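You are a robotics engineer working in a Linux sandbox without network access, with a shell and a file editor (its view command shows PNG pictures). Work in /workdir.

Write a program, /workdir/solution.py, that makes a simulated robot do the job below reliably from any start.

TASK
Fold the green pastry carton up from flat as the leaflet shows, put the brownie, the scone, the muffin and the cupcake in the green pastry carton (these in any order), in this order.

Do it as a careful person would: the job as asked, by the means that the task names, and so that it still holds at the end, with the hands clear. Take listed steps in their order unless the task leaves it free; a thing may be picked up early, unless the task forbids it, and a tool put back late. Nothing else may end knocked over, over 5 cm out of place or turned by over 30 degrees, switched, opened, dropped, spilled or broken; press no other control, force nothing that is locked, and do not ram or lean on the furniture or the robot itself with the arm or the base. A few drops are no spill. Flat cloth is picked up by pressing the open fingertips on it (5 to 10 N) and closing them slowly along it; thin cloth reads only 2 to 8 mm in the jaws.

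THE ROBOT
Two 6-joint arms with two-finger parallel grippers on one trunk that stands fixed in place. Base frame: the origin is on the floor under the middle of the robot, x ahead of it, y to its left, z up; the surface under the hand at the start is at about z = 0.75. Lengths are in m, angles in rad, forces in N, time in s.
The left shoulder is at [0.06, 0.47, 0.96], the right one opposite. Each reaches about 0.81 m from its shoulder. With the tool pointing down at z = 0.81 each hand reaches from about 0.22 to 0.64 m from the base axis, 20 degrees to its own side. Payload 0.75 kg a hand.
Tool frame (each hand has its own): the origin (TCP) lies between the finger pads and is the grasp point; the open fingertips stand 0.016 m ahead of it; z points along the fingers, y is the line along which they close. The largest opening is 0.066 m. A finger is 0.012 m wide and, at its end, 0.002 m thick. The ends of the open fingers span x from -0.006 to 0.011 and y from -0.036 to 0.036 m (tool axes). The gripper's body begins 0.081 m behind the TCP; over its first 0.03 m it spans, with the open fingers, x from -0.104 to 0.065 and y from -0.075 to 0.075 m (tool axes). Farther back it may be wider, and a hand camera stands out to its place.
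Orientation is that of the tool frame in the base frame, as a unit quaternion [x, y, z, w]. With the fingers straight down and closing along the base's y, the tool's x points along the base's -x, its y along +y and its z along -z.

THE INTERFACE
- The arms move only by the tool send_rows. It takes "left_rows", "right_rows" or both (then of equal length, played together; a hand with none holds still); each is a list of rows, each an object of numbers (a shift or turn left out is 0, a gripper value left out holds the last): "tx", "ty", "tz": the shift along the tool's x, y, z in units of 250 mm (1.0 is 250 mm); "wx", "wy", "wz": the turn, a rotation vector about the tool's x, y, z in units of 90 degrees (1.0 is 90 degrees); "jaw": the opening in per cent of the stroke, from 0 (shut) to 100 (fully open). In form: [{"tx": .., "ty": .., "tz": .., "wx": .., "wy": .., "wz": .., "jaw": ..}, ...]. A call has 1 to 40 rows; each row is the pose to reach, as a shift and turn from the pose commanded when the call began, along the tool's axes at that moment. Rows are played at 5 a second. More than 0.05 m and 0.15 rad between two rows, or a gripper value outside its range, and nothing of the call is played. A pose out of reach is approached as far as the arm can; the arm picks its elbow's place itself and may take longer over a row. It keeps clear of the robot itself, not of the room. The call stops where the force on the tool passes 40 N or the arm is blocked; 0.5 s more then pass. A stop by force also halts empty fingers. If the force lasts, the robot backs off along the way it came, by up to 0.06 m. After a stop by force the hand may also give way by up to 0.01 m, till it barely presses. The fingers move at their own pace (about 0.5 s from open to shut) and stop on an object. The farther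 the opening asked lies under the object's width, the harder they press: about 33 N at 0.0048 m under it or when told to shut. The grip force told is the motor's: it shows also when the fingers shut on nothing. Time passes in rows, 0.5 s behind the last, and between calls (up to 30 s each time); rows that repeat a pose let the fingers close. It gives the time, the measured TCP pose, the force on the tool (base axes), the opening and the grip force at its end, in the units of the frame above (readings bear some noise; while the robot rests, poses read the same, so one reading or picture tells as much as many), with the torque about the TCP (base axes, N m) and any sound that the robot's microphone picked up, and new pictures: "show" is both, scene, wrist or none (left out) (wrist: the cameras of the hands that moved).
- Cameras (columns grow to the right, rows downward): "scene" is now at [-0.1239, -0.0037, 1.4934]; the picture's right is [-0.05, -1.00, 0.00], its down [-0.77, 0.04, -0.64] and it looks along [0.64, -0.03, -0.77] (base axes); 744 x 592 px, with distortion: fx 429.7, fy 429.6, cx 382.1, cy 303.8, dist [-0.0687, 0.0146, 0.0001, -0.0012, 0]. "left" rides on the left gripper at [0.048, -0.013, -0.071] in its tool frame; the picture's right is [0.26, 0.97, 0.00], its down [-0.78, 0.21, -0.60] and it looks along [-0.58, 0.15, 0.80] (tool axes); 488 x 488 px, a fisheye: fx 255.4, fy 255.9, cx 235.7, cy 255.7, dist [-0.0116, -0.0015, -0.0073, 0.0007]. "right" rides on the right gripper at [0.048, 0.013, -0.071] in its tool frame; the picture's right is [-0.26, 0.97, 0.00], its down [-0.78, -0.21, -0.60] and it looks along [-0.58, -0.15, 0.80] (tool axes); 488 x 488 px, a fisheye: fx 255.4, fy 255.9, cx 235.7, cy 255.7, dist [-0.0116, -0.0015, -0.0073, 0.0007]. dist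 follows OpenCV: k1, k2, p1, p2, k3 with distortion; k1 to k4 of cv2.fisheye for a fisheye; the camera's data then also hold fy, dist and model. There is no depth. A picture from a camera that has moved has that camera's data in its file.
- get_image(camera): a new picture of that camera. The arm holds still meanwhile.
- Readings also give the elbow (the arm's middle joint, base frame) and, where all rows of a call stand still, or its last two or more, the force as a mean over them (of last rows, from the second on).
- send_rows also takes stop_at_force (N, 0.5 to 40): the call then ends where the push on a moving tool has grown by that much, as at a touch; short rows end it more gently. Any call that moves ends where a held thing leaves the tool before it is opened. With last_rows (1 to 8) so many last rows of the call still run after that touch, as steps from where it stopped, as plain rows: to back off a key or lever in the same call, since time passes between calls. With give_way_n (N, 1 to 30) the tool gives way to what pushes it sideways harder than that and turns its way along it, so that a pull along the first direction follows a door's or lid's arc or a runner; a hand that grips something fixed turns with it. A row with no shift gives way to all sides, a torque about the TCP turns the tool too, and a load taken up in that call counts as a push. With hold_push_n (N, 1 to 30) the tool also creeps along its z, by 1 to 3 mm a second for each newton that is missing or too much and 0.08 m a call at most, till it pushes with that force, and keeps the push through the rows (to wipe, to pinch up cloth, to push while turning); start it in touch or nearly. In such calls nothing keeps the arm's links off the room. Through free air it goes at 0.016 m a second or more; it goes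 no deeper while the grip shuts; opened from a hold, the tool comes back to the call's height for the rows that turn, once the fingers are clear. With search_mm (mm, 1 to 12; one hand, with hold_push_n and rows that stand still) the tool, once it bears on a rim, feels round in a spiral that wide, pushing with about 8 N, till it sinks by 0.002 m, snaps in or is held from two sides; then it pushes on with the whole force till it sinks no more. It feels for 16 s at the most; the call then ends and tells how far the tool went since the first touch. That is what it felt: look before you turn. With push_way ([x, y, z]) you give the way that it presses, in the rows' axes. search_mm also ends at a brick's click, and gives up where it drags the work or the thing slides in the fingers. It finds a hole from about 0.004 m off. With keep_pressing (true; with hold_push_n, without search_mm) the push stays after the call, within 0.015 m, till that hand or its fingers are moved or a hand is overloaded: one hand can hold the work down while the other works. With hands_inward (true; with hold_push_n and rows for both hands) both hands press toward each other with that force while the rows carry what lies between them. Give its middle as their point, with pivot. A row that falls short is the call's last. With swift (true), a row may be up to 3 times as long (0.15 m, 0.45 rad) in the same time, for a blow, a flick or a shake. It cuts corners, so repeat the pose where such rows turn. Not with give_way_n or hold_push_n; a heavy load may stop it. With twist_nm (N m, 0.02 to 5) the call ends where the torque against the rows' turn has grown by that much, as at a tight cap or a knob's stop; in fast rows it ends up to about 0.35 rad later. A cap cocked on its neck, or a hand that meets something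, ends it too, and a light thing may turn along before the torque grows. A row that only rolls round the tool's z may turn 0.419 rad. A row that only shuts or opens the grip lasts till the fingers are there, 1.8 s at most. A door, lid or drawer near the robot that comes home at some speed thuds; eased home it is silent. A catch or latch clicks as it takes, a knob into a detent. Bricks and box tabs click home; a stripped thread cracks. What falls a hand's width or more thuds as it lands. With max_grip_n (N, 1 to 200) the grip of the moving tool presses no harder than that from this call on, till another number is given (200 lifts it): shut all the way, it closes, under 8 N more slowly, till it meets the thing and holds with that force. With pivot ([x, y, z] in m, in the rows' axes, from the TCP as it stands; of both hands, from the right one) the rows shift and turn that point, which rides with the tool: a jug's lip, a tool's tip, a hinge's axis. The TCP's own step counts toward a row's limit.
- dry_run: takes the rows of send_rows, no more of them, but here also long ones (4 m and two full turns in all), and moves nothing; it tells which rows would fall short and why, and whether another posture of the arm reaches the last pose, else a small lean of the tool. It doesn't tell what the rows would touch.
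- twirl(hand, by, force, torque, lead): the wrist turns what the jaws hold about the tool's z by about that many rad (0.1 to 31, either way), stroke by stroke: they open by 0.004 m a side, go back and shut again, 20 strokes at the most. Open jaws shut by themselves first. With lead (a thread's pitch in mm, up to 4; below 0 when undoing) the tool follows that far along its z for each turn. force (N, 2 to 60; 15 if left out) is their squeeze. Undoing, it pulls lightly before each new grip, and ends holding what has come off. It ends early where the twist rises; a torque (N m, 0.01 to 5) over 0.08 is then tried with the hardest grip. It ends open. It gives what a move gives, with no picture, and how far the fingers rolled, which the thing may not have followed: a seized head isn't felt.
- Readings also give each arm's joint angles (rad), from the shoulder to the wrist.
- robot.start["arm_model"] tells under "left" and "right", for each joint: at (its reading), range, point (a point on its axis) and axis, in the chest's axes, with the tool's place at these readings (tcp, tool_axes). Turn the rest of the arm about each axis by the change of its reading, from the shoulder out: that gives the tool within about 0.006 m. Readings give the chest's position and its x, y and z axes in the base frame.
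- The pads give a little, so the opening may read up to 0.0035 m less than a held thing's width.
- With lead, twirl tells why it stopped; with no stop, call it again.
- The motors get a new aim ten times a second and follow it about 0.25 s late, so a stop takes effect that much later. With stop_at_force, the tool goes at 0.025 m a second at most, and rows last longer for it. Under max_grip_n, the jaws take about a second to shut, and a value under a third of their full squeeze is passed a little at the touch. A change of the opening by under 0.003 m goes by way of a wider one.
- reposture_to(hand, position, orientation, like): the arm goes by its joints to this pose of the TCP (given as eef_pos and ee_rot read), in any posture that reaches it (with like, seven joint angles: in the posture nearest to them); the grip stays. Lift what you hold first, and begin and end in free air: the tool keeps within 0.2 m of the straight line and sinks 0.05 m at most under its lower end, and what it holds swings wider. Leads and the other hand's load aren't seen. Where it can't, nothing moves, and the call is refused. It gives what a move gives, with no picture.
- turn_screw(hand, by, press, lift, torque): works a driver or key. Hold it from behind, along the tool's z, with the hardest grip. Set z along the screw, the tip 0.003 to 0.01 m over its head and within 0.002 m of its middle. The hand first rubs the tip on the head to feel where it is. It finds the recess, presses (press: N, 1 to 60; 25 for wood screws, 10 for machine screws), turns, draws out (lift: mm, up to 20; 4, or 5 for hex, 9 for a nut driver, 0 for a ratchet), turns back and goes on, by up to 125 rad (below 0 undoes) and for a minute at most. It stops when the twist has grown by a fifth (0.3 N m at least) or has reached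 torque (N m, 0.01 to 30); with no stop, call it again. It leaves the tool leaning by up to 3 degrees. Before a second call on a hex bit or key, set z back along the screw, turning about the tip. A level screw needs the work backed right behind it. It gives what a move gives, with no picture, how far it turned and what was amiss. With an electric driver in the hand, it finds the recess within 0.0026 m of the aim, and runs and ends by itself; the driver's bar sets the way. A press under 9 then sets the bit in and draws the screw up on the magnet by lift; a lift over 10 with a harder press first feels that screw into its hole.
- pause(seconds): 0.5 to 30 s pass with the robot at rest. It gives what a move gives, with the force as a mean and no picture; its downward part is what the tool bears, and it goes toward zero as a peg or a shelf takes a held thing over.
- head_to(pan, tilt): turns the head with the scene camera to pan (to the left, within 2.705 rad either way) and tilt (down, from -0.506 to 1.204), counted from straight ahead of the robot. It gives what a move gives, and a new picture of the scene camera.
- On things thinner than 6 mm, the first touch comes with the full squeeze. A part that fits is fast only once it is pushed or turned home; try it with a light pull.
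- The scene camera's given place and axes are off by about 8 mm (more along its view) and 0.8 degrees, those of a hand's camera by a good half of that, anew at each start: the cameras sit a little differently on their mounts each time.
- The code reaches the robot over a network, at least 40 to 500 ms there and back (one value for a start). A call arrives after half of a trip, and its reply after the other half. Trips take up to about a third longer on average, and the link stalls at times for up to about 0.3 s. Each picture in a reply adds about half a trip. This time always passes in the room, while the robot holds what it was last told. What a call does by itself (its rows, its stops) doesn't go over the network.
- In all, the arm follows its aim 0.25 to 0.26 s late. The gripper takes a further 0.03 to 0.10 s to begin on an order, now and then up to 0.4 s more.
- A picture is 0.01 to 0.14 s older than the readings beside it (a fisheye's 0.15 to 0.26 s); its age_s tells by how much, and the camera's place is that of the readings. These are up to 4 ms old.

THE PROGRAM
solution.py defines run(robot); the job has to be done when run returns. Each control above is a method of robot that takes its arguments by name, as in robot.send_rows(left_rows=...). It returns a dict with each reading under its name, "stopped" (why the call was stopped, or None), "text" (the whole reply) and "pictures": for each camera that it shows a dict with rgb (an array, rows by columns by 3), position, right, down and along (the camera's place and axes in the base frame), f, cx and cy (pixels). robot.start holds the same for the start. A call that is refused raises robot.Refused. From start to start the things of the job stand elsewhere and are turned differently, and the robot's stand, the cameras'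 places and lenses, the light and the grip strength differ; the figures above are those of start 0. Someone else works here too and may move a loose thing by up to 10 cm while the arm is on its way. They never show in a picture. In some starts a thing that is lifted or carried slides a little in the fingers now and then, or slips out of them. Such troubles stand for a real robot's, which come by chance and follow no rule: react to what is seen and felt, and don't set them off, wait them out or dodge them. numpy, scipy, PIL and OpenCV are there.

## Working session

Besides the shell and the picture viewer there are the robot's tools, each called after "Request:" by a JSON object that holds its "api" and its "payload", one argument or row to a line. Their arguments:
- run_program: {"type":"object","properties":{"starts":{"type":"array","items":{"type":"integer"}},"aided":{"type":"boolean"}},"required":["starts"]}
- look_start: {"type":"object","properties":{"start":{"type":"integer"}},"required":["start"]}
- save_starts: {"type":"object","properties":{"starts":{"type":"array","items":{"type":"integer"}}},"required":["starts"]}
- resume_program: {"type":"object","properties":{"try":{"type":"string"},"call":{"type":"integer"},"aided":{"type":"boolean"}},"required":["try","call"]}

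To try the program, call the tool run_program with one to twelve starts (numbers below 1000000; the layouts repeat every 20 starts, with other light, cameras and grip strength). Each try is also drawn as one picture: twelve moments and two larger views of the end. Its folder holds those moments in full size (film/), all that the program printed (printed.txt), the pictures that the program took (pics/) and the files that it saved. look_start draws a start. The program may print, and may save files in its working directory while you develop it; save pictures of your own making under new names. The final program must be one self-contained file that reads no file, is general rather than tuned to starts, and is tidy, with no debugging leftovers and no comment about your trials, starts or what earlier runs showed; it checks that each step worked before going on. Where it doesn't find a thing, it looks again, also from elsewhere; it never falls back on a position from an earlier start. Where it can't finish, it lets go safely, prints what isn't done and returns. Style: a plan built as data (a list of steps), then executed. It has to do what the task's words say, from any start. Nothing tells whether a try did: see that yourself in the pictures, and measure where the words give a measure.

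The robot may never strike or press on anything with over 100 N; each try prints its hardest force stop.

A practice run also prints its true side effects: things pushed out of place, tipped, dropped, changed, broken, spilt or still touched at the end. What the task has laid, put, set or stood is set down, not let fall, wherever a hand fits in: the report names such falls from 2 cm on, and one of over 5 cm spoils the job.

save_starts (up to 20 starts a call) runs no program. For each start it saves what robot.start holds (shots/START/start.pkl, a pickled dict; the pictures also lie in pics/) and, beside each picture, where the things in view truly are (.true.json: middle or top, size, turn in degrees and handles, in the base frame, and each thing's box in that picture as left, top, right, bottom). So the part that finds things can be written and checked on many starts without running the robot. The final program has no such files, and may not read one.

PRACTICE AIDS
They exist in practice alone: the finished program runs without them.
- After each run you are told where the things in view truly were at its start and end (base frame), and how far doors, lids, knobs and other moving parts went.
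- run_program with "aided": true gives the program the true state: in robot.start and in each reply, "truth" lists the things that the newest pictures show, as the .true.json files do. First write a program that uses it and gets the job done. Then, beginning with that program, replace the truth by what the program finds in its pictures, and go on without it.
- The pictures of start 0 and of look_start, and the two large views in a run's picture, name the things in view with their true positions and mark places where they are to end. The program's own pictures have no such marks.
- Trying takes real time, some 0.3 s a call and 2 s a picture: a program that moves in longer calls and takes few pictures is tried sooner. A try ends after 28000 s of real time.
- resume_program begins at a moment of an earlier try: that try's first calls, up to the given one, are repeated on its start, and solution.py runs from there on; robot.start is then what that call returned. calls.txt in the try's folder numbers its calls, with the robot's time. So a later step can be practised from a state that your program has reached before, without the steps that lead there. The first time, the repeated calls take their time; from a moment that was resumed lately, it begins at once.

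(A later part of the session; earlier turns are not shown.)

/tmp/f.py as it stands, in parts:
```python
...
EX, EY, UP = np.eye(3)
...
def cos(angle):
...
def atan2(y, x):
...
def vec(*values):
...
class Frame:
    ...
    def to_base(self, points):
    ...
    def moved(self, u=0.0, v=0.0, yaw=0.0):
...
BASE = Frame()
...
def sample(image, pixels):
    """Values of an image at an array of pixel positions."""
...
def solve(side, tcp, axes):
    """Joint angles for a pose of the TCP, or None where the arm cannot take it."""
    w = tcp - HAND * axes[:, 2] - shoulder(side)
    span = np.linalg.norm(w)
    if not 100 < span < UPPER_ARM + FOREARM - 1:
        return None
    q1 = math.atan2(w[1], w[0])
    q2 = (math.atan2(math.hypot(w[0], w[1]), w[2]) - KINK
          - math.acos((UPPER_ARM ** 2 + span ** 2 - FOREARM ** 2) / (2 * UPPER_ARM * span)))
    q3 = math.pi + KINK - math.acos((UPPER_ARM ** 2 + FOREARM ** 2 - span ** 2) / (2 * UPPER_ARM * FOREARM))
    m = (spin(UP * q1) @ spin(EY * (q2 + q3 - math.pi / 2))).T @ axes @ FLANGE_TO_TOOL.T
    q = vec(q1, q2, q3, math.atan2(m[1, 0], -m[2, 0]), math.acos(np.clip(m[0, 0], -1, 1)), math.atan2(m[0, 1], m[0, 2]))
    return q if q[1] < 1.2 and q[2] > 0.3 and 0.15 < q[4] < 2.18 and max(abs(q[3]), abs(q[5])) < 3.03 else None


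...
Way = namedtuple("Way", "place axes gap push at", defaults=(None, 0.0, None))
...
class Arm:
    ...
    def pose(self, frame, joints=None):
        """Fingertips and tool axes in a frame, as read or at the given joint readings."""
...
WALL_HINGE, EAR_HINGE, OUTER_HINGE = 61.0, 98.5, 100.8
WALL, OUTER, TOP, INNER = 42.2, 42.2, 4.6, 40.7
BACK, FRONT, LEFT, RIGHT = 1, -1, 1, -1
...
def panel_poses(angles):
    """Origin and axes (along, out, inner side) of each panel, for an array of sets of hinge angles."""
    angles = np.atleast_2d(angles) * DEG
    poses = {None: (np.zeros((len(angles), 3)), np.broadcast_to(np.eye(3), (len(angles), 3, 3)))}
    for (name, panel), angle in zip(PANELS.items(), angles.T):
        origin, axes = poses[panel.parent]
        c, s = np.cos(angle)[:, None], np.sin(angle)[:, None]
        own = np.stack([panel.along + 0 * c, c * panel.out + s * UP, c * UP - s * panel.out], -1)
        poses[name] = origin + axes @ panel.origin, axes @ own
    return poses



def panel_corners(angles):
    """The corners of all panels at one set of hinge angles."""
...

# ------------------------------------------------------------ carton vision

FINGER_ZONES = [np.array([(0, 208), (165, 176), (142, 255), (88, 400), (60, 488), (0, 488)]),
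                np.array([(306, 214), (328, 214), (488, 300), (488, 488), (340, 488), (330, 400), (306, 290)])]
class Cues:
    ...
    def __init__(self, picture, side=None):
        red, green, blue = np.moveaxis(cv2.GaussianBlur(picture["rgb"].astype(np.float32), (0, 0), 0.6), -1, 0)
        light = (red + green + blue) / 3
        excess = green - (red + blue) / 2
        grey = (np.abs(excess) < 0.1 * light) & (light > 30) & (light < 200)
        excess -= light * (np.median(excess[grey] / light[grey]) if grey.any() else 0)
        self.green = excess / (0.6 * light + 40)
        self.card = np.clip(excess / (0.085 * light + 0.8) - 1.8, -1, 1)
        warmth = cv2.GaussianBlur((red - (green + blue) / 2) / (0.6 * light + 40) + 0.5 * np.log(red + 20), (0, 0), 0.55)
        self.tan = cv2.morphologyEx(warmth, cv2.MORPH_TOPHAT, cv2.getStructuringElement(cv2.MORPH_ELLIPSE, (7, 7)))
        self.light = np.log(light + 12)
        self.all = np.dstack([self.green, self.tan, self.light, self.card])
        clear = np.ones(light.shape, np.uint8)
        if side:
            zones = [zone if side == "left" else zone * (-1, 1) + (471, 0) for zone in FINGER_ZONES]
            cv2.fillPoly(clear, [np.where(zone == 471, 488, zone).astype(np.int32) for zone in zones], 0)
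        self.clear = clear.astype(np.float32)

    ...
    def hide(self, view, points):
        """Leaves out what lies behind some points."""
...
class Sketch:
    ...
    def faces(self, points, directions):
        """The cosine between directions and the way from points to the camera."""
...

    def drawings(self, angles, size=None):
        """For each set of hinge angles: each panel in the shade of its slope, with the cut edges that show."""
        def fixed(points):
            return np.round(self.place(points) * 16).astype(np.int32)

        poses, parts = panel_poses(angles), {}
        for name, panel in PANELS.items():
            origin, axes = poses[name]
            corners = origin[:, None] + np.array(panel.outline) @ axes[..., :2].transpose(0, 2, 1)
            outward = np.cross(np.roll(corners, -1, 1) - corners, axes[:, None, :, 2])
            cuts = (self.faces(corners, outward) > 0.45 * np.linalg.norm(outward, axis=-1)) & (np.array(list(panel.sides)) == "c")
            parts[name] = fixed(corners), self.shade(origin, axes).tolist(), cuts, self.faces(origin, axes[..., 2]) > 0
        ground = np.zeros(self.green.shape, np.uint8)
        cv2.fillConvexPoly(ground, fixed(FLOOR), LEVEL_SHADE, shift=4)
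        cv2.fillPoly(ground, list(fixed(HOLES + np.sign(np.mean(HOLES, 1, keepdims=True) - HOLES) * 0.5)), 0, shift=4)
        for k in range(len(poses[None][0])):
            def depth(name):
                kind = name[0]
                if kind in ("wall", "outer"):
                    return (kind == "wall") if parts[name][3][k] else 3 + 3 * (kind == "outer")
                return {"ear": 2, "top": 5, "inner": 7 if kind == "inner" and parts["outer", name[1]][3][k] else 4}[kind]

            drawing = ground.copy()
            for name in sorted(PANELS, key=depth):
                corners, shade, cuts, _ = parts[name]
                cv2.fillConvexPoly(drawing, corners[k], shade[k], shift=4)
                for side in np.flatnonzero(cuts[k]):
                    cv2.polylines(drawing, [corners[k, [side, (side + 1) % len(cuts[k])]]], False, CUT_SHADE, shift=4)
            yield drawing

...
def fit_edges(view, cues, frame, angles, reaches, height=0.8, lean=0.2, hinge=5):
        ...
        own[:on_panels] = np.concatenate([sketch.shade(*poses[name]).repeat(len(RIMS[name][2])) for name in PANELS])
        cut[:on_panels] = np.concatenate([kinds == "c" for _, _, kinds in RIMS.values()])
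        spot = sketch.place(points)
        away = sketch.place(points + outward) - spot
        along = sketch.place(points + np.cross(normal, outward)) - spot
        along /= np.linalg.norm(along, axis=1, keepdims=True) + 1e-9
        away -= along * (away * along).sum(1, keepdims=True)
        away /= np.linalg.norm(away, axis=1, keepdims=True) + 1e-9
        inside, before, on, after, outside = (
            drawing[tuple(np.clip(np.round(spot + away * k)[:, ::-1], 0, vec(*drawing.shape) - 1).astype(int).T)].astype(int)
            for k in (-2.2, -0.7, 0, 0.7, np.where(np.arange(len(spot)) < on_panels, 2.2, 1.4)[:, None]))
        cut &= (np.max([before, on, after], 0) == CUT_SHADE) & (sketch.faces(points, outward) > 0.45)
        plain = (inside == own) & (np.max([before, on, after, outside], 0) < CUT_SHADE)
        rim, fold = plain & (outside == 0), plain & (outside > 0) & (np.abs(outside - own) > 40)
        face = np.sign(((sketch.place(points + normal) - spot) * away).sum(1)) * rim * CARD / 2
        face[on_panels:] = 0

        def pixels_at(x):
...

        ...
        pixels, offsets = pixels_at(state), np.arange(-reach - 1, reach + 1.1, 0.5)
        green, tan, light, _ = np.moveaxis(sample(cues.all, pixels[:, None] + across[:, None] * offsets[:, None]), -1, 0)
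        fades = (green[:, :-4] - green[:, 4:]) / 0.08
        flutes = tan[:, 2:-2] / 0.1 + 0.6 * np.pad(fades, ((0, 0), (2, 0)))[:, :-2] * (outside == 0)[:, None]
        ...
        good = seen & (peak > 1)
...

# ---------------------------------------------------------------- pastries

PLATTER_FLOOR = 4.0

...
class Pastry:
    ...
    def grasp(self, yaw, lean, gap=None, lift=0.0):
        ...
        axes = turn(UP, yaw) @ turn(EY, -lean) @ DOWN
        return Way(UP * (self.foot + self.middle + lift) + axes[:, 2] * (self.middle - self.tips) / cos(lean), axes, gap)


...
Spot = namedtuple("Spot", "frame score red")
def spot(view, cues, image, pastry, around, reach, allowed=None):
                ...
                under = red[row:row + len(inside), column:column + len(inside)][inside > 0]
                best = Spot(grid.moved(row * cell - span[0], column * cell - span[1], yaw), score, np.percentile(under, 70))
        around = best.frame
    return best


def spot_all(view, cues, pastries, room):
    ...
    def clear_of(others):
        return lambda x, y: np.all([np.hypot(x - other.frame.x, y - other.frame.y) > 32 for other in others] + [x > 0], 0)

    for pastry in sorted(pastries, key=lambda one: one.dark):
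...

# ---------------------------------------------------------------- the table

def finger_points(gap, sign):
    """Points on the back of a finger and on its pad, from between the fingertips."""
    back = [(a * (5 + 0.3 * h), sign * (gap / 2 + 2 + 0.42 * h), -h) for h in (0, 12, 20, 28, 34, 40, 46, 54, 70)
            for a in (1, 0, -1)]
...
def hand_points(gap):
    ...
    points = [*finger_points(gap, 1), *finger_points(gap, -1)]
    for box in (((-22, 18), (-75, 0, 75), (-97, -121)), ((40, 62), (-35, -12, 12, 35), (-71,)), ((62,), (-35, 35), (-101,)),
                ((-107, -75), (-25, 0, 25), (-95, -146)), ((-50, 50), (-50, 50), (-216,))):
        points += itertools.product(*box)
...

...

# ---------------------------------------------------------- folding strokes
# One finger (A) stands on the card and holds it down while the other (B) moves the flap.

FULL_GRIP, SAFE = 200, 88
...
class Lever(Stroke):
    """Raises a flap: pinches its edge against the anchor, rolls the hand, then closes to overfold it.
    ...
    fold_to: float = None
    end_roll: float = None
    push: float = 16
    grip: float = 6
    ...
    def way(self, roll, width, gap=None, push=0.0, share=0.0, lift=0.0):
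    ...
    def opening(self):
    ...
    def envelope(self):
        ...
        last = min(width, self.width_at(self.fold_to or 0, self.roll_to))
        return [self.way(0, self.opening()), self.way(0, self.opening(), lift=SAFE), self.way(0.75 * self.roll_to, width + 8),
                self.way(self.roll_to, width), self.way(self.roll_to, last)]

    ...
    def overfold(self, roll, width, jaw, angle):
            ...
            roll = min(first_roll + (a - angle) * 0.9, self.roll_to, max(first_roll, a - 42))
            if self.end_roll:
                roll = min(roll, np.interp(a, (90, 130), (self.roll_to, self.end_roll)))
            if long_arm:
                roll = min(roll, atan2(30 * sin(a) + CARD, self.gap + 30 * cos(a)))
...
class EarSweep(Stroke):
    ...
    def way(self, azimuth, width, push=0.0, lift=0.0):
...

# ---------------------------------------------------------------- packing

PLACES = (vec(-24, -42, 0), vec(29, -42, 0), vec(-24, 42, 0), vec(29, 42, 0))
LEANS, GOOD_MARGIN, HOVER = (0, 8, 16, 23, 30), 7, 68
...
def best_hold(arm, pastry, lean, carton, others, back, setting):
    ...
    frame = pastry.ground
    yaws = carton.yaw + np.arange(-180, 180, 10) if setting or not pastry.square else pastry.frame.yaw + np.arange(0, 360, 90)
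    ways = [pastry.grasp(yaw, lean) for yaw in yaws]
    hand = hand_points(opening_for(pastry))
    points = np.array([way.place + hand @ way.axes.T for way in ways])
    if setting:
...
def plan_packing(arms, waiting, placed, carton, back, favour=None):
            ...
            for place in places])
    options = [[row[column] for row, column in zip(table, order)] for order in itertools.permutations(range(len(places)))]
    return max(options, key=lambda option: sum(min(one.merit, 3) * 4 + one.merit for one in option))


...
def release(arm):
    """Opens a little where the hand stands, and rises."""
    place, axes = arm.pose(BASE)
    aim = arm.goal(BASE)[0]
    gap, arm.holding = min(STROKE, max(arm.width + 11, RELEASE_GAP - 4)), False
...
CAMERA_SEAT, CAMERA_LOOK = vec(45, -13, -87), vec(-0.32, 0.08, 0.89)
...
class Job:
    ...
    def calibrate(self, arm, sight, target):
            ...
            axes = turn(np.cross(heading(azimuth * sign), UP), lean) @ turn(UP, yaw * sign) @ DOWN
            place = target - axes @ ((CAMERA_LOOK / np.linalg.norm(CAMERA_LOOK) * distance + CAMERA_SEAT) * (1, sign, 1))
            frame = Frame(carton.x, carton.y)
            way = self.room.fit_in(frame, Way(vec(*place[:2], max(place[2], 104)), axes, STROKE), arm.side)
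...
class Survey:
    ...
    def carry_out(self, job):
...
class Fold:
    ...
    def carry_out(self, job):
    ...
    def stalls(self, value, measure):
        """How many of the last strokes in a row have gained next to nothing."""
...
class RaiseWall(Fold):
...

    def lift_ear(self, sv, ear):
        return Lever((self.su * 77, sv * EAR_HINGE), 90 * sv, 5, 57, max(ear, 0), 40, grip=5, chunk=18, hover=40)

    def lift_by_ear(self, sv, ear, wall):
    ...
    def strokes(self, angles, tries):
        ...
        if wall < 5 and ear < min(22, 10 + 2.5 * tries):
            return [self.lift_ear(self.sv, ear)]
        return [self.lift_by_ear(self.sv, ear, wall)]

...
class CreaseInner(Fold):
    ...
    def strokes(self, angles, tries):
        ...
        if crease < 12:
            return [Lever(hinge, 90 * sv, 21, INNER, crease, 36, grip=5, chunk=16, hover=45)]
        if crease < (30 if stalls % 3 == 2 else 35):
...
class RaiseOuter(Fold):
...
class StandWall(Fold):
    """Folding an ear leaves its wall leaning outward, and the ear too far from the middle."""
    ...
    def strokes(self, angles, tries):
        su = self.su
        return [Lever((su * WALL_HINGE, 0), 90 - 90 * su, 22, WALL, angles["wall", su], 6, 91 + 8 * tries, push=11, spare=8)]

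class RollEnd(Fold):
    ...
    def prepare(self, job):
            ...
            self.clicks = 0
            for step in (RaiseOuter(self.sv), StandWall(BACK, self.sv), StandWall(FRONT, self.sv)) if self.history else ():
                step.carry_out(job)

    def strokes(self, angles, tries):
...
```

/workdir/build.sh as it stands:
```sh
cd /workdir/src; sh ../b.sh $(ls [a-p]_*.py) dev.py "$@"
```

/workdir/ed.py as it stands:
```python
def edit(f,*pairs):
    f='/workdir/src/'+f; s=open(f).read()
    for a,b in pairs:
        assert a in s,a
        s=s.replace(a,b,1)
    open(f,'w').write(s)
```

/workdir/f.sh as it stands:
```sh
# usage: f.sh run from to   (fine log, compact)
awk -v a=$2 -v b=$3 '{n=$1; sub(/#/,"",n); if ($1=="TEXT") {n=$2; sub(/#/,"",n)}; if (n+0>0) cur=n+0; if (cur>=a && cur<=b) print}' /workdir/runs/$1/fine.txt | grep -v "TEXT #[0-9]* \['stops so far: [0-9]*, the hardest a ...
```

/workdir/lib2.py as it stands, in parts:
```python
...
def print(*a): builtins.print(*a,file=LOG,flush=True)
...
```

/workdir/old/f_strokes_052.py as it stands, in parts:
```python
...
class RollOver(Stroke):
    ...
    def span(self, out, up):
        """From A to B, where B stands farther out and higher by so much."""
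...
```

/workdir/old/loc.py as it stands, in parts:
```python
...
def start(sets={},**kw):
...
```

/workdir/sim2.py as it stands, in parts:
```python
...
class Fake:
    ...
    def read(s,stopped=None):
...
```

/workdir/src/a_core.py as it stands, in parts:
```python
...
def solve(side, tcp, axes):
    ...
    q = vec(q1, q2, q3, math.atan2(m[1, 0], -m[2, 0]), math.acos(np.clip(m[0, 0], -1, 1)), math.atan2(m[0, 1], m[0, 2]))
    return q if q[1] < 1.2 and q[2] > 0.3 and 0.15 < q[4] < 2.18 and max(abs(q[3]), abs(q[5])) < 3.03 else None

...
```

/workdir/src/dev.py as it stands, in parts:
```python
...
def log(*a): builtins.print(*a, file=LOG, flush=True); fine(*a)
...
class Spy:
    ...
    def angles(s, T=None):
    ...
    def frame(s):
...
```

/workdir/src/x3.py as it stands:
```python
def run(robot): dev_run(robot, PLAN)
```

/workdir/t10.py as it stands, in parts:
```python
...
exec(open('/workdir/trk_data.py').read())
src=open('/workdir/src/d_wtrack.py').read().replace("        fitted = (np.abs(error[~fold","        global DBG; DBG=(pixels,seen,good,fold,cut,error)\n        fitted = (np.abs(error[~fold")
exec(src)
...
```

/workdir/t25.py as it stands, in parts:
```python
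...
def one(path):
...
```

```bash
cd /workdir; sh s.sh 066_start33 | cut -c1-170 | head -42; grep -h "^==\|^end" runs/066_start20/log.txt runs/066_start28/log.txt | awk '{print $(NF-3),$(NF-2)}' | tr '\n' ' '
```

```text
== find the flat carton #0 t0 real 0
 #13 calibrate left [ 0.  -0.1  0.7  2.  -0.9  1.2] [-2.4 -0.3  2.8] at [308.  218.2  16. ]
  shares 69 65 58 71 69 58 72 61 69 69
  cal [ 0.  -0.1  0.7  2.  -0.9  1.2] [-2.4 -0.3  2.8] carton 308.0 218.2 16.0 true 306.4 213.8 15.8 room 442 564 -32 3
== raise the back wall #13 t30 real 48 -> 309,217,16 W0/0 e0/0 -2/-1
 #14 (77,98 gap5 a0 r40 p-14) s54 -> 313,215,18 W0/0 e17/0 -2/-1
 #21 (61,121 gap21 a9 r35 p14) s18 -> 313,215,19 W18/0 e18/0 -2/0
 #29 (61,0 gap22 a18 r37) s8 -> 312,215,19 W34/0 e17/0 -2/-1
 #37 (61,0 gap27 a34 r34 f135) s14 -> 308,213,19 W62/0 e10/0 -1/0
 #46 Carry(320,213,0 1) s36 -> 319,212,0 W62/0 e10/0 -1/0
 #51 (61,0 gap42 a62 r34 f160) s16 -> 314,212,0 W79/0 e-4/0 -11/0
 #60 (61,0 gap45 a79 r34 f163) s8 -> 308,212,0 W83/0 e-7/0 -12/0
 #68 Carry(328,212,0 1) s50 -> 329,212,0 W83/0 e-8/0 -13/0
 #73 (61,0 gap45 a83 r34 f165) s22 -> 324,212,0 W86/0 e-8/0 -12/-1
== raise the front wall #81 t198 real 273 -> 322,213,1 W85/0 e-6/1 -12/1
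 #82 (-77,98 gap5 a1 r40) s11 [HALT row 1 force on the tool passed i] -> 325,213,2 W85/0 e-5/15 -12/1
 #92 Carry(353,213,0 1) s35 -> 352,210,1 W86/0 e-4/16 -12/0
 #97 (-61,121 gap21 a8 r35) s29 [HALT row 2 force on the tool passed i] -> 350,210,1 W85/19 e-4/17 -12/1
 #108 (-61,0 gap22 a19 r37) s30 -> 352,211,1 W85/34 e-3/16 -12/0
 #116 (-61,0 gap27 a34 r34 f135) s18 -> 359,210,-0 W86/64 e-4/11 -12/0
 #124 Carry(327,210,0 -1) s40 -> 332,209,-1 W85/64 e-3/10 -12/1
 #129 (-61,0 gap44 a64 r34 f162) s21 -> 339,209,-0 W86/81 e-3/-5 -12/-11
 #138 (-61,0 gap45 a81 r34 f164) s12 -> 345,208,-0 W86/84 e-2/-10 -12/-15 fit0.59
== fold in the left back ear #147 t345 real 465 -> 345,210,-0 W85/84 e-8/-11 o2/-2/-1
 #148 Carry(305,210,0 1) s15 -> 307,211,-0 W86/84 e-8/-11 o1/-1/0
 #153 EarSweep s28 [HALT row 12 held thing left the tool;] -> 313,190,-3 W74/84 e74/-11 o1/-2/-1 W+1=70
== fold in the left front ear #161 t380 real 514
 #161 Carry(349,190,0 1) s38 -> 347,188,-0 W86/84 e74/-11 o0/-1/0
 #166 EarSweep s25 -> 347,185,1 W86/76 e74/76 o0/0/-1
== fold in the right back ear #172 t411 real 563 -> 349,184,1 W86/74 e-9/-12 o3/-2/-1
 #173 Carry(305,188,0 1) s12 -> 308,186,-1 W86/74 e-9/-13 o2/-2/0
 #178 EarSweep s29 -> 310,191,-1 W67/74 e74/-12 o2/-1/0
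== fold in the right front ear #184 t448 real 614
 #184 Carry(350,191,0 1) s37 -> 351,189,-1 W86/74 e74/-12 o2/-1/0
 #189 EarSweep s27 -> 350,193,-2 W86/75 e74/78 o2/-2/0
== crease the right inner wall #195 t483 real 656
 #195 (0,-148 gap21 a-2 r36) s23 [HALT row 3 held thing left the tool;] -> 350,194,-2 W86/78 e74/78 o1/-1/0
 #203 (0,-148 gap21 a0 r36) s23 [HALT row 3 held thing left the tool;] -> 351,194,-2 W86/81 e74/78 o1/-1/0
 #211 (0,-148 gap21 a-2 r36) s24 [HALT row 3 held thing left the tool;] -> 350,196,-2 W86/82 e74/78 o2/-1/-1
 #219 (0,-148 gap21 a0 r36) s25 [HALT row 3 held thing left the tool;] -> 352,201,-3 W86/83 e74/78 o1/-2/0
 #227 (0,-148 gap21 a-2 r36) s31 [HALT row 20 held thing left the tool;] -> 353,203,-3 W86/83 e74/78 o2/-1/0
 #234 (0,-148 gap21 a0 r36) s32 [HALT row 3 held thing left the tool;] -> 361,208,-5 W86/83 e74/78 o2/1/8
#0 t0 #13 t30 #80 t202 #151 t373 #163 t407 #174 t440 #186 t479 #197 t514 #246 t643 #262 t685 #306 t800 #336 t861 #350 t892 #357 t907 #373 t934 #391 t968 #399 t993 #426 t1056 #441 t1082 #456 t1110 #471 t1138 #473 t1142 #0 t0 #13 t30 #86 t214 #162 t394 #169 t416 #175 t435 #182 t458 #188 t478 #228 t574 #244 t617 #315 t796 #332 t839 #346 t870 #353 t885 #378 t925 #399 t972 #407 t997 #422 t1029 #437 t1060 #463 t1119 #487 t1161 #488 t1163 
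```

```bash
cd /workdir; cat g.sh; sh g.sh 066_start33 196 250 R | cut -c1-170; sed -n 196,203p runs/066_start33/calls.txt | cut -c1-400
```

```text
# g.sh run from to [w|L|R] : fine log, only calls in touch, shortened
sh /workdir/f.sh $1 $2 $3 220 | grep -v "^ at\|TEXT.*stops so far" | sed -E 's/ t[0-9]+ / /' | case ${4:-w} in w) sed -E 's/ L e([^ ]+) o[^ ]+ R e([^ ]+) o[^ ]+/ e\1 \2/';; L) sed -E 's/ L e/ e/; s/ R e[^ ]+ o[^ ]+//';; R) sed -E 's/ L e[^ ]+ o[^ ]+ R e/ e/';; esac | cut -c1-150
 #196 n7 [-1.5 -192.5 85.8] [-1.6 -126.5 87.8] w66.0 g0 F-8,12,-0 W 86/76 e73/78 o0/0/-0 c-1,-0,0
 #197 n4 [-0.7 -192.7 43.6] [-0.5 -126.7 45.1] w66.0 g0 F1,-2,4 W 86/76 e73/78 o0/0/-0 c-1,-0,0
 #198 n20 [-2.6 -190.1 9.3] [-2.5 -130.8 1.9] w59.7 g4 F2,-6,16 W 86/76 e81/86 o-0/6/6 c-1,-2,0
 TEXT #199 ['stopped in row 3 (left hand): the held thing left the tool; the commanded pose is now the measured one']
 #199 n3 [-4.5 -177.6 21.3] [-1.7 -129.9 4.3] w50.7 g0 F-5,8,2 W 86/78 e89/96 o-0/1/-0 c-1,-0,0
 HALT stopped in row 3 (left hand): the held thing left the tool; 
 #200 n4 [-3.2 -197.4 36] [0.5 -135.7 13.8] w65.6 g0 F1,-1,-2 W 86/79 e74/78 o-0/1/-0 c0,0,0
 #201 n2 [-4.7 -197.2 48] [-0.9 -135.5 25.9] w65.6 g0 F4,-3,-5 W 86/79 e74/78 o-0/1/-0 c0,0,0
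 #202 n3 [-4 -195 112.8] [-0.5 -133.2 90.9] w65.6 g0 F0,0,-6 W 86/79 e74/78 o-0/1/-0 c0,0,0
 #203 n10 [19.6 -88.8 112.6] [-46 -88.8 112.7] w65.6 g0 F8,-9,-2 W 86/79 e74/78 o-0/1/-0 c0,0,0
 #203 Lever(0,-148 az-90 gap21 a0 r36 fNone p0) slack 23
 #204 n7 [1.7 -194 90.4] [1.6 -128.4 92.2] w65.6 g0 F-7,13,0 W 86/79 e74/78 o-0/1/-0 c-1,0,-0
 #205 n4 [-0.6 -193.7 47.1] [-0.3 -128.1 48.4] w65.6 g0 F1,-1,3 W 86/79 e74/78 o-0/1/-0 c-1,0,-0
 #206 n20 [-0.6 -188.7 8.5] [-0.7 -128.7 1.2] w60.4 g4 F2,-6,15 W 86/79 e82/85 o-0/6/6 c-1,-1,-0
 TEXT #207 ['stopped in row 3 (left hand): the held thing left the tool; the commanded pose is now the measured one']
 #207 n3 [-2.7 -177.9 21.8] [-0.4 -129.7 5.2] w51.0 g0 F-6,9,2 W 86/81 e89/93 o-0/1/-0 c-1,-0,0
 HALT stopped in row 3 (left hand): the held thing left the tool; 
 #208 n4 [-3.5 -190.1 28.5] [-0.9 -130.5 8.5] w62.9 g0 F0,-0,-5 W 86/81 e81/86 o-0/1/-0 c-1,1,0
 #209 n2 [-4.1 -189.2 42.7] [-1.4 -129.6 22.9] w62.9 g0 F1,-1,-6 W 86/81 e74/78 o-0/1/-0 c-1,1,0
 #210 n3 [-4.1 -188.8 108.7] [-1.5 -129.3 88.8] w62.9 g0 F0,1,-5 W 86/81 e74/78 o-0/1/-0 c-1,1,0
 #211 n9 [17.9 -83.5 108.7] [-45 -83.5 109.3] w62.9 g0 F8,-9,-2 W 86/81 e74/78 o-0/1/-0 c-1,1,0
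 #211 Lever(0,-148 az-90 gap21 a-2 r36 fNone p0) slack 24
 #212 n7 [0.6 -191.7 86.8] [0.2 -128.8 88.9] w62.9 g0 F-7,12,0 W 86/81 e74/78 o-0/1/-0 c-1,-0,-0
 #213 n4 [-0.2 -192.4 46.3] [0.1 -129.5 48] w62.9 g0 F1,-2,4 W 86/81 e74/78 o-0/1/-0 c-1,-0,-0
 #214 n20 [-1.6 -188.1 8.6] [-1.7 -128.7 1.3] w59.8 g3 F4,-8,13 W 86/81 e81/83 o-0/6/6 c-1,-1,0
 TEXT #215 ['stopped in row 3 (left hand): the held thing left the tool; the commanded pose is now the measured one']
 #215 n3 [-3.8 -180.7 17.1] [-2.4 -129.9 4.2] w52.4 g0 F-6,7,3 W 86/82 e80/85 o-0/1/0 c-1,1,0
 HALT stopped in row 3 (left hand): the held thing left the tool; 
 #216 n4 [-2.6 -191.2 23.5] [-1.1 -128.9 7.8] w64.3 g0 F-0,2,-5 W 86/82 e78/82 o-0/1/0 c-1,1,0
 #217 n2 [-5 -191.1 37.2] [-3.4 -128.7 21.8] w64.3 g0 F0,0,-5 W 86/82 e74/78 o-0/1/0 c-1,2,0
 #218 n3 [-4.5 -191.5 102.3] [-2.8 -129.2 86.6] w64.3 g0 F0,0,-5 W 86/82 e74/78 o-0/1/0 c-1,2,0
 #219 n9 [19 -82.5 110.8] [-45.3 -82.2 111] w64.3 g0 F4,-7,-2 W 86/82 e74/78 o-0/1/0 c-1,2,0
 #219 Lever(0,-148 az-90 gap21 a0 r36 fNone p0) slack 25
 #220 n7 [0.5 -192.6 88.9] [0.5 -128.3 90.2] w64.3 g0 F-8,11,1 W 86/82 e74/78 o-0/1/0 c-1,-0,0
 #221 n4 [0.1 -192.9 45] [0.5 -128.6 46.5] w64.3 g0 F1,-2,3 W 86/82 e74/78 o-0/1/0 c-1,-0,0
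 #222 n20 [-0 -188.8 9.6] [-0.5 -128.9 2] w60.4 g4 F3,-7,15 W 86/82 e82/83 o-0/7/6 c-1,-1,0
 TEXT #223 ['stopped in row 3 (left hand): the held thing left the tool; the commanded pose is now the measured one']
 #223 n3 [-4.1 -175.7 20.8] [-1.7 -125.8 1.8] w53.4 g0 F-4,6,1 W 88/84 e96/97 o-0/1/-0 c1,2,-1
 HALT stopped in row 3 (left hand): the held thing left the tool; 
 #224 n4 [-5.3 -185.8 28.3] [-2.7 -124.3 5] w65.8 g0 F2,-1,-6 W 86/83 e88/92 o-0/1/-0 c1,5,-1
 #225 n2 [-5.3 -185.2 44.4] [-2.8 -123.7 21.3] w65.8 g0 F1,1,-5 W 86/83 e74/78 o-0/1/-0 c1,5,-1
 #226 n3 [-6.1 -183.6 111.1] [-3.5 -122.1 87.7] w65.8 g0 F1,-1,-5 W 86/83 e74/78 o-0/1/-0 c1,5,-1
 #227 n10 [17.2 -81.6 110.8] [-48.6 -81.5 111] w65.8 g0 F6,-7,-2 W 86/83 e74/78 o-0/1/-0 c1,5,-1
 #227 Lever(0,-148 az-90 gap21 a-2 r36 fNone p0) slack 31
 #228 n7 [1.6 -191.8 88.4] [0.9 -126.1 90] w65.8 g0 F-8,11,-1 W 86/83 e74/78 o-0/1/-0 c-1,-0,0
 #229 n4 [1.2 -194.9 47.4] [1.4 -129.1 48.7] w65.8 g0 F1,-1,3 W 86/83 e74/78 o-0/1/-0 c-1,-0,0
 TEXT #230 ['stopped in row 20 (left hand): the held thing left the tool; the commanded pose is now the measured one']
 #230 n20 [-0.4 -183.5 8] [-0.6 -129.8 1.2] w54.2 g0 F-1,3,2 W 86/83 e82/83 o-0/1/0 c-1,-3,-0
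 HALT stopped in row 20 (left hand): the held thing left the tool;
 #231 n4 [-0.7 -193.6 13.5] [-0.9 -128.1 5.2] w66.0 g0 F-1,1,-4 W 86/83 e77/78 o-0/1/0 c-1,1,0
 #232 n2 [-1.9 -193.4 27.7] [-2.2 -127.9 19.6] w66.0 g0 F1,-0,-6 W 86/83 e74/78 o-0/1/0 c-1,1,-0
 #233 n3 [-1 -193 92.9] [-1.7 -127.5 85] w66.0 g0 F-0,0,-6 W 86/83 e74/78 o-0/1/0 c-1,1,-0
 #234 n9 [19 -83.5 112.5] [-47 -83.4 112.6] w66.0 g0 F7,-9,-2 W 86/83 e74/78 o-0/1/0 c-1,1,-0
 #234 Lever(0,-148 az-90 gap21 a0 r36 fNone p0) slack 32
 #235 n7 [0 -192.2 88.1] [-0.4 -126.2 90] w66.0 g0 F-6,13,0 W 86/83 e74/78 o-0/1/0 c-1,-0,0
 #236 n4 [-1.3 -193.9 44.2] [-1 -127.9 45.7] w66.0 g0 F1,-2,4 W 86/83 e74/78 o-0/1/0 c-1,-0,0
 #237 n20 [-2.5 -189.7 8.5] [-2.6 -130.4 1.1] w59.8 g4 F2,-6,16 W 86/83 e81/82 o-0/7/7 c-1,-2,0
 #238 n3 [-4.2 -182.8 24] [-1.8 -129.7 2.2] w57.5 g6 F-1,-4,15 W 88/85 e96/100 o-0/16/20 c1,-1,-1
 TEXT #239 ['stopped in row 3 (left hand): the held thing left the tool; the commanded pose is now the measured one']
 #239 n3 [-10.2 -169 30.2] [-4.7 -129.6 4] w47.6 g0 F-3,3,0 W 92/90 e104/112 o0/1/8 c6,1,-3
 HALT stopped in row 3 (left hand): the held thing left the tool; 
 #240 n4 [-10.6 -183.5 43.2] [-3.2 -128.9 6.9] w66.0 g0 F-0,1,-6 W 89/86 e96/108 o0/1/8 c7,4,-2
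 #241 n2 [-10.1 -183.9 60.8] [-2.8 -129.3 24.4] w66.0 g0 F2,-0,-6 W 86/84 e74/78 o0/1/8 c7,5,-2
 #242 n3 [-11.3 -183.2 124.8] [-4.2 -128.4 88.7] w66.0 g0 F0,1,-6 W 86/84 e74/78 o0/1/8 c7,5,-2
 #243 n11 [20.4 -83 112.1] [-45.6 -83.3 112.4] w66.0 g0 F-4,6,-2 W 86/84 e74/78 o0/1/8 c7,5,-2
 #243 Lever(0,-148 az-90 gap21 a8 r36 fNone p0) slack 37
 #244 n7 [1 -192.1 87.7] [0.5 -126.1 88.3] w66.0 g0 F-7,10,1 W 86/84 e74/78 o0/1/8 c-1,-0,0
 #245 n4 [0.5 -192.4 45.9] [0.9 -126.4 46.2] w66.0 g0 F1,-1,4 W 86/84 e74/78 o0/1/8 c-1,-0,0
 #246 n14 [0.6 -188.3 1.9] [0.1 -126.9 1.5] w61.4 g6 F3,-3,16 W 86/84 e77/78 o-0/2/8 c-1,-1,0
 #247 n3 [-0.6 -184 17.1] [-0 -126.9 1.5] w59.2 g4 F2,-7,14 W 86/84 e92/92 o-0/10/22 c-1,-1,0
 #248 n3 [-5 -174.2 27.9] [-1 -128 1.4] w53.4 g3 F2,-9,16 W 92/88 e108/106 o0/11/44 c0,1,-1
 #249 n3 [-6.4 -167.4 27.3] [-2.2 -128.7 1.5] w46.7 g3 F2,-10,15 W 91/91 e105/105 o-0/8/46 c5,8,-2
 #250 n13 [-0 -185.8 92.5] [-0.4 -125.8 76.9] w62.1 g0 F0,2,-5 W 86/84 e74/78 o-0/1/20 c4,22,-2
196 486.2 s send_rows
197 487.6 s send_rows
198 492.2 s send_rows
199 493.7 s send_rows
200 495.3 s send_rows
201 496.3 s send_rows
202 497.4 s send_rows
203 500.1 s send_rows
```

```bash
cd /workdir; python3 - <<'E'
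from ed import edit
edit('f_strokes.py',
('''    end_roll: float = None
''',''),
('''            if self.end_roll:
                roll = min(roll, np.interp(a, (90, 130), (self.roll_to, self.end_roll)))
''',''),
('''        return [self.way(0, self.opening()), self.way(0, self.opening(), lift=SAFE), self.way(0.75 * self.roll_to, width + 8),
                self.way(self.roll_to, width), self.way(self.roll_to, last)]''',
'''        return [self.way(0, self.opening()), self.way(0, self.opening(), lift=SAFE),
                self.way(0.75 * self.roll_to, width + 8), self.way(self.roll_to, width), self.way(self.roll_to, last)]'''),
('''
# ---------------------------------------------------------- folding strokes''','''

# ---------------------------------------------------------- folding strokes'''))
edit('a_core.py',
('''    q = vec(q1, q2, q3, math.atan2(m[1, 0], -m[2, 0]), math.acos(np.clip(m[0, 0], -1, 1)), math.atan2(m[0, 1], m[0, 2]))''',
'''    q = vec(q1, q2, q3,
            math.atan2(m[1, 0], -m[2, 0]), math.acos(np.clip(m[0, 0], -1, 1)), math.atan2(m[0, 1], m[0, 2]))'''))
edit('c_carton.py',('''    return poses



def''','''    return poses


def'''))
edit('d_vision.py',
('''        warmth = cv2.GaussianBlur((red - (green + blue) / 2) / (0.6 * light + 40) + 0.5 * np.log(red + 20), (0, 0), 0.55)
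''','''        warmth = (red - (green + blue) / 2) / (0.6 * light + 40) + 0.5 * np.log(red + 20)
        warmth = cv2.GaussianBlur(warmth, (0, 0), 0.55)
'''),('''
# ------------------------------------------------------------ carton vision''','''

# ------------------------------------------------------------ carton vision'''))
edit('d_wtrack.py',
('def drawings(self, angles, size=None):','def drawings(self, angles):'),
('''            cuts = (self.faces(corners, outward) > 0.45 * np.linalg.norm(outward, axis=-1)) & (np.array(list(panel.sides)) == "c")
''','''            shows = self.faces(corners, outward) > 0.45 * np.linalg.norm(outward, axis=-1)
            cuts = shows & (np.array(list(panel.sides)) == "c")
'''),
('''                return {"ear": 2, "top": 5, "inner": 7 if kind == "inner" and parts["outer", name[1]][3][k] else 4}[kind]
''','''                if kind == "inner":
                    return 7 if parts["outer", name[1]][3][k] else 4
                return 2 if kind == "ear" else 5
'''),
('''        inside, before, on, after, outside = (
            drawing[tuple(np.clip(np.round(spot + away * k)[:, ::-1], 0, vec(*drawing.shape) - 1).astype(int).T)].astype(int)
''','''        last = vec(*drawing.shape) - 1
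        inside, before, on, after, outside = (
            drawing[tuple(np.clip(np.round(spot + away * k)[:, ::-1], 0, last).astype(int).T)].astype(int)
'''),
('''        green, tan, light, _ = np.moveaxis(sample(cues.all, pixels[:, None] + across[:, None] * offsets[:, None]), -1, 0)
''','''        profiles = sample(cues.all, pixels[:, None] + across[:, None] * offsets[:, None])
        green, tan, light, _ = np.moveaxis(profiles, -1, 0)
'''))
edit('d_xpastry.py',
('''        return Way(UP * (self.foot + self.middle + lift) + axes[:, 2] * (self.middle - self.tips) / cos(lean), axes, gap)
''','''        beyond = axes[:, 2] * (self.middle - self.tips) / cos(lean)
        return Way(UP * (self.foot + self.middle + lift) + beyond, axes, gap)
'''),
('''                best = Spot(grid.moved(row * cell - span[0], column * cell - span[1], yaw), score, np.percentile(under, 70))
''','''                frame = grid.moved(row * cell - span[0], column * cell - span[1], yaw)
                best = Spot(frame, score, np.percentile(under, 70))
'''),
('''        return lambda x, y: np.all([np.hypot(x - other.frame.x, y - other.frame.y) > 32 for other in others] + [x > 0], 0)
''','''        return lambda x, y: np.all([np.hypot(x - one.frame.x, y - one.frame.y) > 32 for one in others] + [x > 0], 0)
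'''),('''
# ---------------------------------------------------------------- pastries''','''

# ---------------------------------------------------------------- pastries'''))
edit('e_room.py',
('''    for box in (((-22, 18), (-75, 0, 75), (-97, -121)), ((40, 62), (-35, -12, 12, 35), (-71,)), ((62,), (-35, 35), (-101,)),
                ((-107, -75), (-25, 0, 25), (-95, -146)), ((-50, 50), (-50, 50), (-216,))):''',
'''    for box in (((-22, 18), (-75, 0, 75), (-97, -121)), ((40, 62), (-35, -12, 12, 35), (-71,)),
                ((62,), (-35, 35), (-101,)), ((-107, -75), (-25, 0, 25), (-95, -146)), ((-50, 50), (-50, 50), (-216,))):'''),
('''
# ---------------------------------------------------------------- the table
''','''

# ---------------------------------------------------------------- the table

'''))
edit('f_xpack.py',
('''    yaws = carton.yaw + np.arange(-180, 180, 10) if setting or not pastry.square else pastry.frame.yaw + np.arange(0, 360, 90)
''','''    yaws = carton.yaw + np.arange(-180, 180, 10)
    if pastry.square and not setting:
        yaws = pastry.frame.yaw + np.arange(0, 360, 90)
'''),
('''    options = [[row[column] for row, column in zip(table, order)] for order in itertools.permutations(range(len(places)))]
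''','''    options = [[row[column] for row, column in zip(table, order)]
               for order in itertools.permutations(range(len(places)))]
'''),('''
# ---------------------------------------------------------------- packing''','''

# ---------------------------------------------------------------- packing'''))
edit('g_job.py',
('''        place, axes = arm.pose(BASE)
        cues.hide(view, BASE.to_base(place + held''','''        place = arm.pose(BASE)[0]
        cues.hide(view, BASE.to_base(place + held'''),
('''            place = target - axes @ ((CAMERA_LOOK / np.linalg.norm(CAMERA_LOOK) * distance + CAMERA_SEAT) * (1, sign, 1))
''','''            sighted = CAMERA_SEAT + CAMERA_LOOK / np.linalg.norm(CAMERA_LOOK) * distance
            place = target - axes @ (sighted * (1, sign, 1))
'''),
('''        su = self.su
        return [Lever((su * WALL_HINGE, 0), 90 - 90 * su, 22, WALL, angles["wall", su], 6, 91 + 8 * tries, push=11, spare=8)]''',
'''        su, wall = self.su, angles["wall", self.su]
        return [Lever((su * WALL_HINGE, 0), 90 - 90 * su, 22, WALL, wall, 6, 91 + 8 * tries, push=11, spare=8)]'''),
('''            for step in (RaiseOuter(self.sv), StandWall(BACK, self.sv), StandWall(FRONT, self.sv)) if self.history else ():
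                step.carry_out(job)
''','''            if self.history:
                for step in (RaiseOuter(self.sv), StandWall(BACK, self.sv), StandWall(FRONT, self.sv)):
                    step.carry_out(job)
'''),
('''            return [Lever(hinge, 90 * sv, 21, INNER, crease, 36, grip=5, chunk=16, hover=45)]''',
'''            return [Lever(hinge, 90 * sv, 21, INNER, crease, 36, grip=5 + 1.5 * (stalls % 3), chunk=16, hover=45)]'''),
('''    def lift_ear(self, sv, ear):
        return Lever((self.su * 77, sv * EAR_HINGE), 90 * sv, 5, 57, max(ear, 0), 40, grip=5, chunk=18, hover=40)
''','''    def lift_ear(self, sv, ear, grip=5):
        return Lever((self.su * 77, sv * EAR_HINGE), 90 * sv, 5, 57, max(ear, 0), 40, grip=grip, chunk=18, hover=40)
'''),
('''            return [self.lift_ear(self.sv, ear)]
''','''            stalls = self.stalls(ear, lambda angles: angles["ear", su, self.sv])
            return [self.lift_ear(self.sv, ear, 5 + 1.5 * (stalls % 3))]
'''))
E
cd src; cat [a-p]_*.py > /tmp/f.py; awk 'length>120{print FILENAME":"FNR": "length}' [a-p]_*.py; python3 - <<'E'
import re
s=open('/tmp/f.py').read()
for m in re.finditer(r'\n(\n*)# -----.*\n(\n*)',s): print(len(m.group(1)),len(m.group(2)),m.group(0).strip()[-30:])
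print([s[:m.start()].count('\n') for m in re.finditer(r'\n\n\n\n',s)])
E
cd ..; sh build.sh x3.py; grep -n "def follow_carton\|sight_folding" t25.py | head -3; cat t25.py | head -30
```

```text
a_core.py:183: 121
1 1 --------------------- geometry
2 1 ------------------- kinematics
2 1 -------------------------- arm
2 0 ----------------- carton model
2 1 ---------------- carton vision
2 1 - following the carton's shape
2 1 --------------------- pastries
2 2 -------------------- the table
3 0 -------------- folding strokes
2 1 ---------------------- packing
2 1 ---------------------- the job
2 1 ------------------------ steps
[1120]
11:    f=sight_folding(c.view,cues,c.before,known,c.side,flat)
import sys
exec(open('/workdir/trk_data.py').read())
from multiprocessing import Pool
cv2.setNumThreads(1)
def one(path):
    c=load(path); su,sv=c.side
    if sv or c.angles['wall',su]>2: return
    cues=Cues(c.picture,'left').hide_front(c.view,186+c.s['room'][3])
    flat={k for k in PANELS if k[0]=='wall' and c.angles[k]<2}
    known=np.array([0 if k in flat else c.before_angles[k] for k in PANELS])
    f=sight_folding(c.view,cues,c.before,known,c.side,flat)
    return c.name+' %.2f(%s)'%(f.share,'%.0f,%.0f'%tuple(c.true.from_base(f.carton.origin)[:2]))+' '.join(' %.0f/%.0f'%(f.angles[HINGE['ear',su,e]],c.angles['ear',su,e]) for e in (1,-1))
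if __name__=='__main__':
    paths=sorted(p for pat in sys.argv[1].split(',') for p in glob.glob('/workdir/runs/%s/look_*.pkl'%pat))
    with Pool(2) as p: print(' | '.join(r[5:] for r in p.imap(one,paths,2) if r))
```

```bash
cd /workdir; python3 - <<'E'
from ed import edit
edit('f_strokes.py',('''

# ---------------------------------------------------------- folding strokes''','''
# ---------------------------------------------------------- folding strokes'''))
edit('a_core.py',('''    return q if q[1] < 1.2 and q[2] > 0.3 and 0.15 < q[4] < 2.18 and max(abs(q[3]), abs(q[5])) < 3.03 else None''','''    return q if q[1] < 1.2 and q[2] > 0.3 and 0.15 < q[4] < 2.18 and max(abs(q[3]), abs(q[5])) < 3.03 else None'''))
E
sed -n 183p src/a_core.py; sh build.sh x3.py; time python3 t25.py 066_start33 | cut -c1-600; head -20 t6.py; head -20 t8.py
```

```text
    return np.interp(abs(axes[0, 1]), (0, 0.7), (230, 246)) + 120 * max(0, axes[0, 2]) + 80 * np.clip(axes[0, 0], 0, 0.4)
33:14 0.78(0,-1) 0/0  -2/0 | 33:21 0.82(1,-1) 16/16  -2/-0 | 33:82 0.75(-1,1) 1/0  2/0 | 33:92 0.74(-1,0) 15/15  1/0 | 33:97 0.69(-0,-0) 16/15  1/0
exec(open('lib.py').read())
for s in range(20):
    t=json.load(open('shots/%d/pics/000_scene.true.json'%s)); t=t if isinstance(t,list) else t['things']; T={x['name']:x for x in t}
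    r=pickle.load(open('shots/%d/start.pkl'%s,'rb')); arms={k:Arm(Rb(r),k) for k in SIDE}
    W=[replace(p,frame=Frame(*np.array(T[p.name]['centre'][:2])*1e3,T[p.name]['yaw'])) for p in PASTRIES]
    px,py=np.mean([p.frame.origin[:2] for p in W],0); pyaw=wrap(T['brownie']['yaw'],90); right=py+95*(cos(pyaw)+abs(sin(pyaw)))-4
    E=441 if px<350 else 495 if px<400 else 546; out=[]; t0=time.time()
    for dx in (0,20,40):
        plan=plan_packing(arms,W,[],Frame(max(E-195,265)+dx,right+114,0),E)
        out.append(' '.join('%s%d:%d%+d %.0f'%(t.side[0],t.lean,t.place[0]>0,np.sign(t.place[1]),min(t.pick.margin,t.put.margin)) if t.side else '----' for t in plan))
    print(s,' | '.join(out),'t%.1f'%(time.time()-t0),flush=True)
exec(open('lib.py').read())
for s in range(0,20):
    r=pickle.load(open('shots/%d/start.pkl'%s,'rb'))
    t=json.load(open('shots/%d/pics/000_scene.true.json'%s)); t=t if isinstance(t,list) else t['things']; T={x['name']:x for x in t}
    pic=r['pictures']['scene']; v=View(pic); c=Cues(pic); px=T['scone']['centre'][0]*1e3+T['cupcake']['centre'][0]*1e3; E=441 if px<700 else 495 if px<800 else 546
    t0=time.time(); F=spot_all(v,c,PASTRIES,Room(E,600,0)); D={n:vec(f.frame.x,f.frame.y)-np.array(T[n]['centre'][:2])*1e3 for n,f in F.items()}; m=np.median(list(D.values()),0)
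    print(s,m.round(),' '.join('%s %.0f,%.0f s%.2f r%.2f'%(n[0],*(D[n]-m),F[n].score,F[n].red) for n in sorted(F)),'yaw%.0f t%.1f'%(wrap(F['brownie'].frame.yaw-T['brownie']['yaw'],90),time.time()-t0))
arm=Arm(Rb(r),'right'); arm.offsets,arm.mount,*c=pickle.load(open('/tmp/rcal.pkl','rb')); C=Frame(*c); Tc=Frame(260.3,-18,-1)
P=dict(brownie=(363,-296),scone=(276,-274),muffin=(299,-187),cupcake=(386,-209))
for f in sorted(glob.glob('runs/060_start0/hover_*.pkl')):
    s=pickle.load(open(f,'rb')); v=arm.view(s['picture'],s['joints']); c=Cues(s['picture'],'right'); o=''; im=tints(v,c,Frame(330,-240))
    for p in PASTRIES:
        q=C.to_base(Tc.from_base(vec(*P[p.name],754))); S=spot(v,c,im,p,Frame(q[0]+10,q[1]-10),30); o+=' %s %.0f,%.0f s%.2f r%.2f'%(p.name[0],S.frame.x-q[0],S.frame.y-q[1],S.score,S.red)+(' y%.0f'%wrap(S.frame.yaw+15.7,90))*p.square
    print(o)
real	0m3.804s
user	0m6.290s
sys	0m0.360s
```

```bash
cd /workdir; python3 - <<'E'
from ed import edit
edit('a_core.py',('''    return np.interp(abs(axes[0, 1]), (0, 0.7), (230, 246)) + 120 * max(0, axes[0, 2]) + 80 * np.clip(axes[0, 0], 0, 0.4)''','''    return (np.interp(abs(axes[0, 1]), (0, 0.7), (230, 246))
            + 120 * max(0, axes[0, 2]) + 80 * np.clip(axes[0, 0], 0, 0.4))'''))
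E
sh build.sh x3.py; timeout 100 python3 t6.py | head -4;  timeout 100 python3 t8.py 2>&1| head -3; rm -rf old/src_2350; cp -r src old/src_2350
```

```text
0 r0:1-1 9 r0:0-1 6 r0:1+1 8 r0:0+1 6 | r0:0-1 9 r0:1-1 9 r0:0+1 8 r0:1+1 8 | r0:0-1 9 r0:1-1 9 r0:0+1 8 r0:1+1 8 t2.6
1 r30:1+1 5 l23:0+1 7 r0:0-1 8 r8:1-1 8 | r30:1+1 3 l23:0+1 7 r16:1-1 6 r0:0-1 8 | r23:0+1 2 l23:1+1 7 r16:1-1 6 r8:0-1 8 t3.0
2 r23:1+1 8 l8:0+1 -2 r0:0-1 6 r0:1-1 8 | r23:1+1 7 l8:0+1 5 r0:0-1 8 r0:1-1 8 | r23:1+1 5 l16:0+1 8 r0:0-1 8 r0:1-1 8 t3.6
3 l0:0+1 5 l0:0-1 5 l8:1-1 9 l16:1+1 5 | l0:0-1 9 l0:1-1 9 l8:0+1 8 l16:1+1 5 | l0:0-1 9 l0:1-1 9 l8:0+1 8 l16:1+1 5 t2.3
0 [  2. -18.] b 0,-1 s0.79 r0.15 c 1,-0 s0.83 r0.34 m -2,1 s0.79 r0.24 s -0,0 s0.86 r0.25 yaw1 t0.1
1 [ -3. -12.] b 2,-2 s0.69 r0.14 c 2,0 s0.80 r0.36 m -2,0 s0.69 r0.20 s -4,-0 s0.84 r0.24 yaw0 t0.1
2 [-2. -5.] b -1,1 s0.74 r0.09 c 0,-1 s0.72 r0.34 m -0,-1 s0.85 r0.20 s 2,3 s0.85 r0.23 yaw-2 t0.1
Traceback (most recent call last):
  File "/workdir/t6.py", line 11, in <module>
    print(s,' | '.join(out),'t%.1f'%(time.time()-t0),flush=True)
    ~~~~~^^^^^^^^^^^^^^^^^^^^^^^^^^^^^^^^^^^^^^^^^^^^^^^^^^^^^^^
BrokenPipeError: [Errno 32] Broken pipe
Exception ignored on flushing sys.stdout:
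BrokenPipeError: [Errno 32] Broken pipe
```

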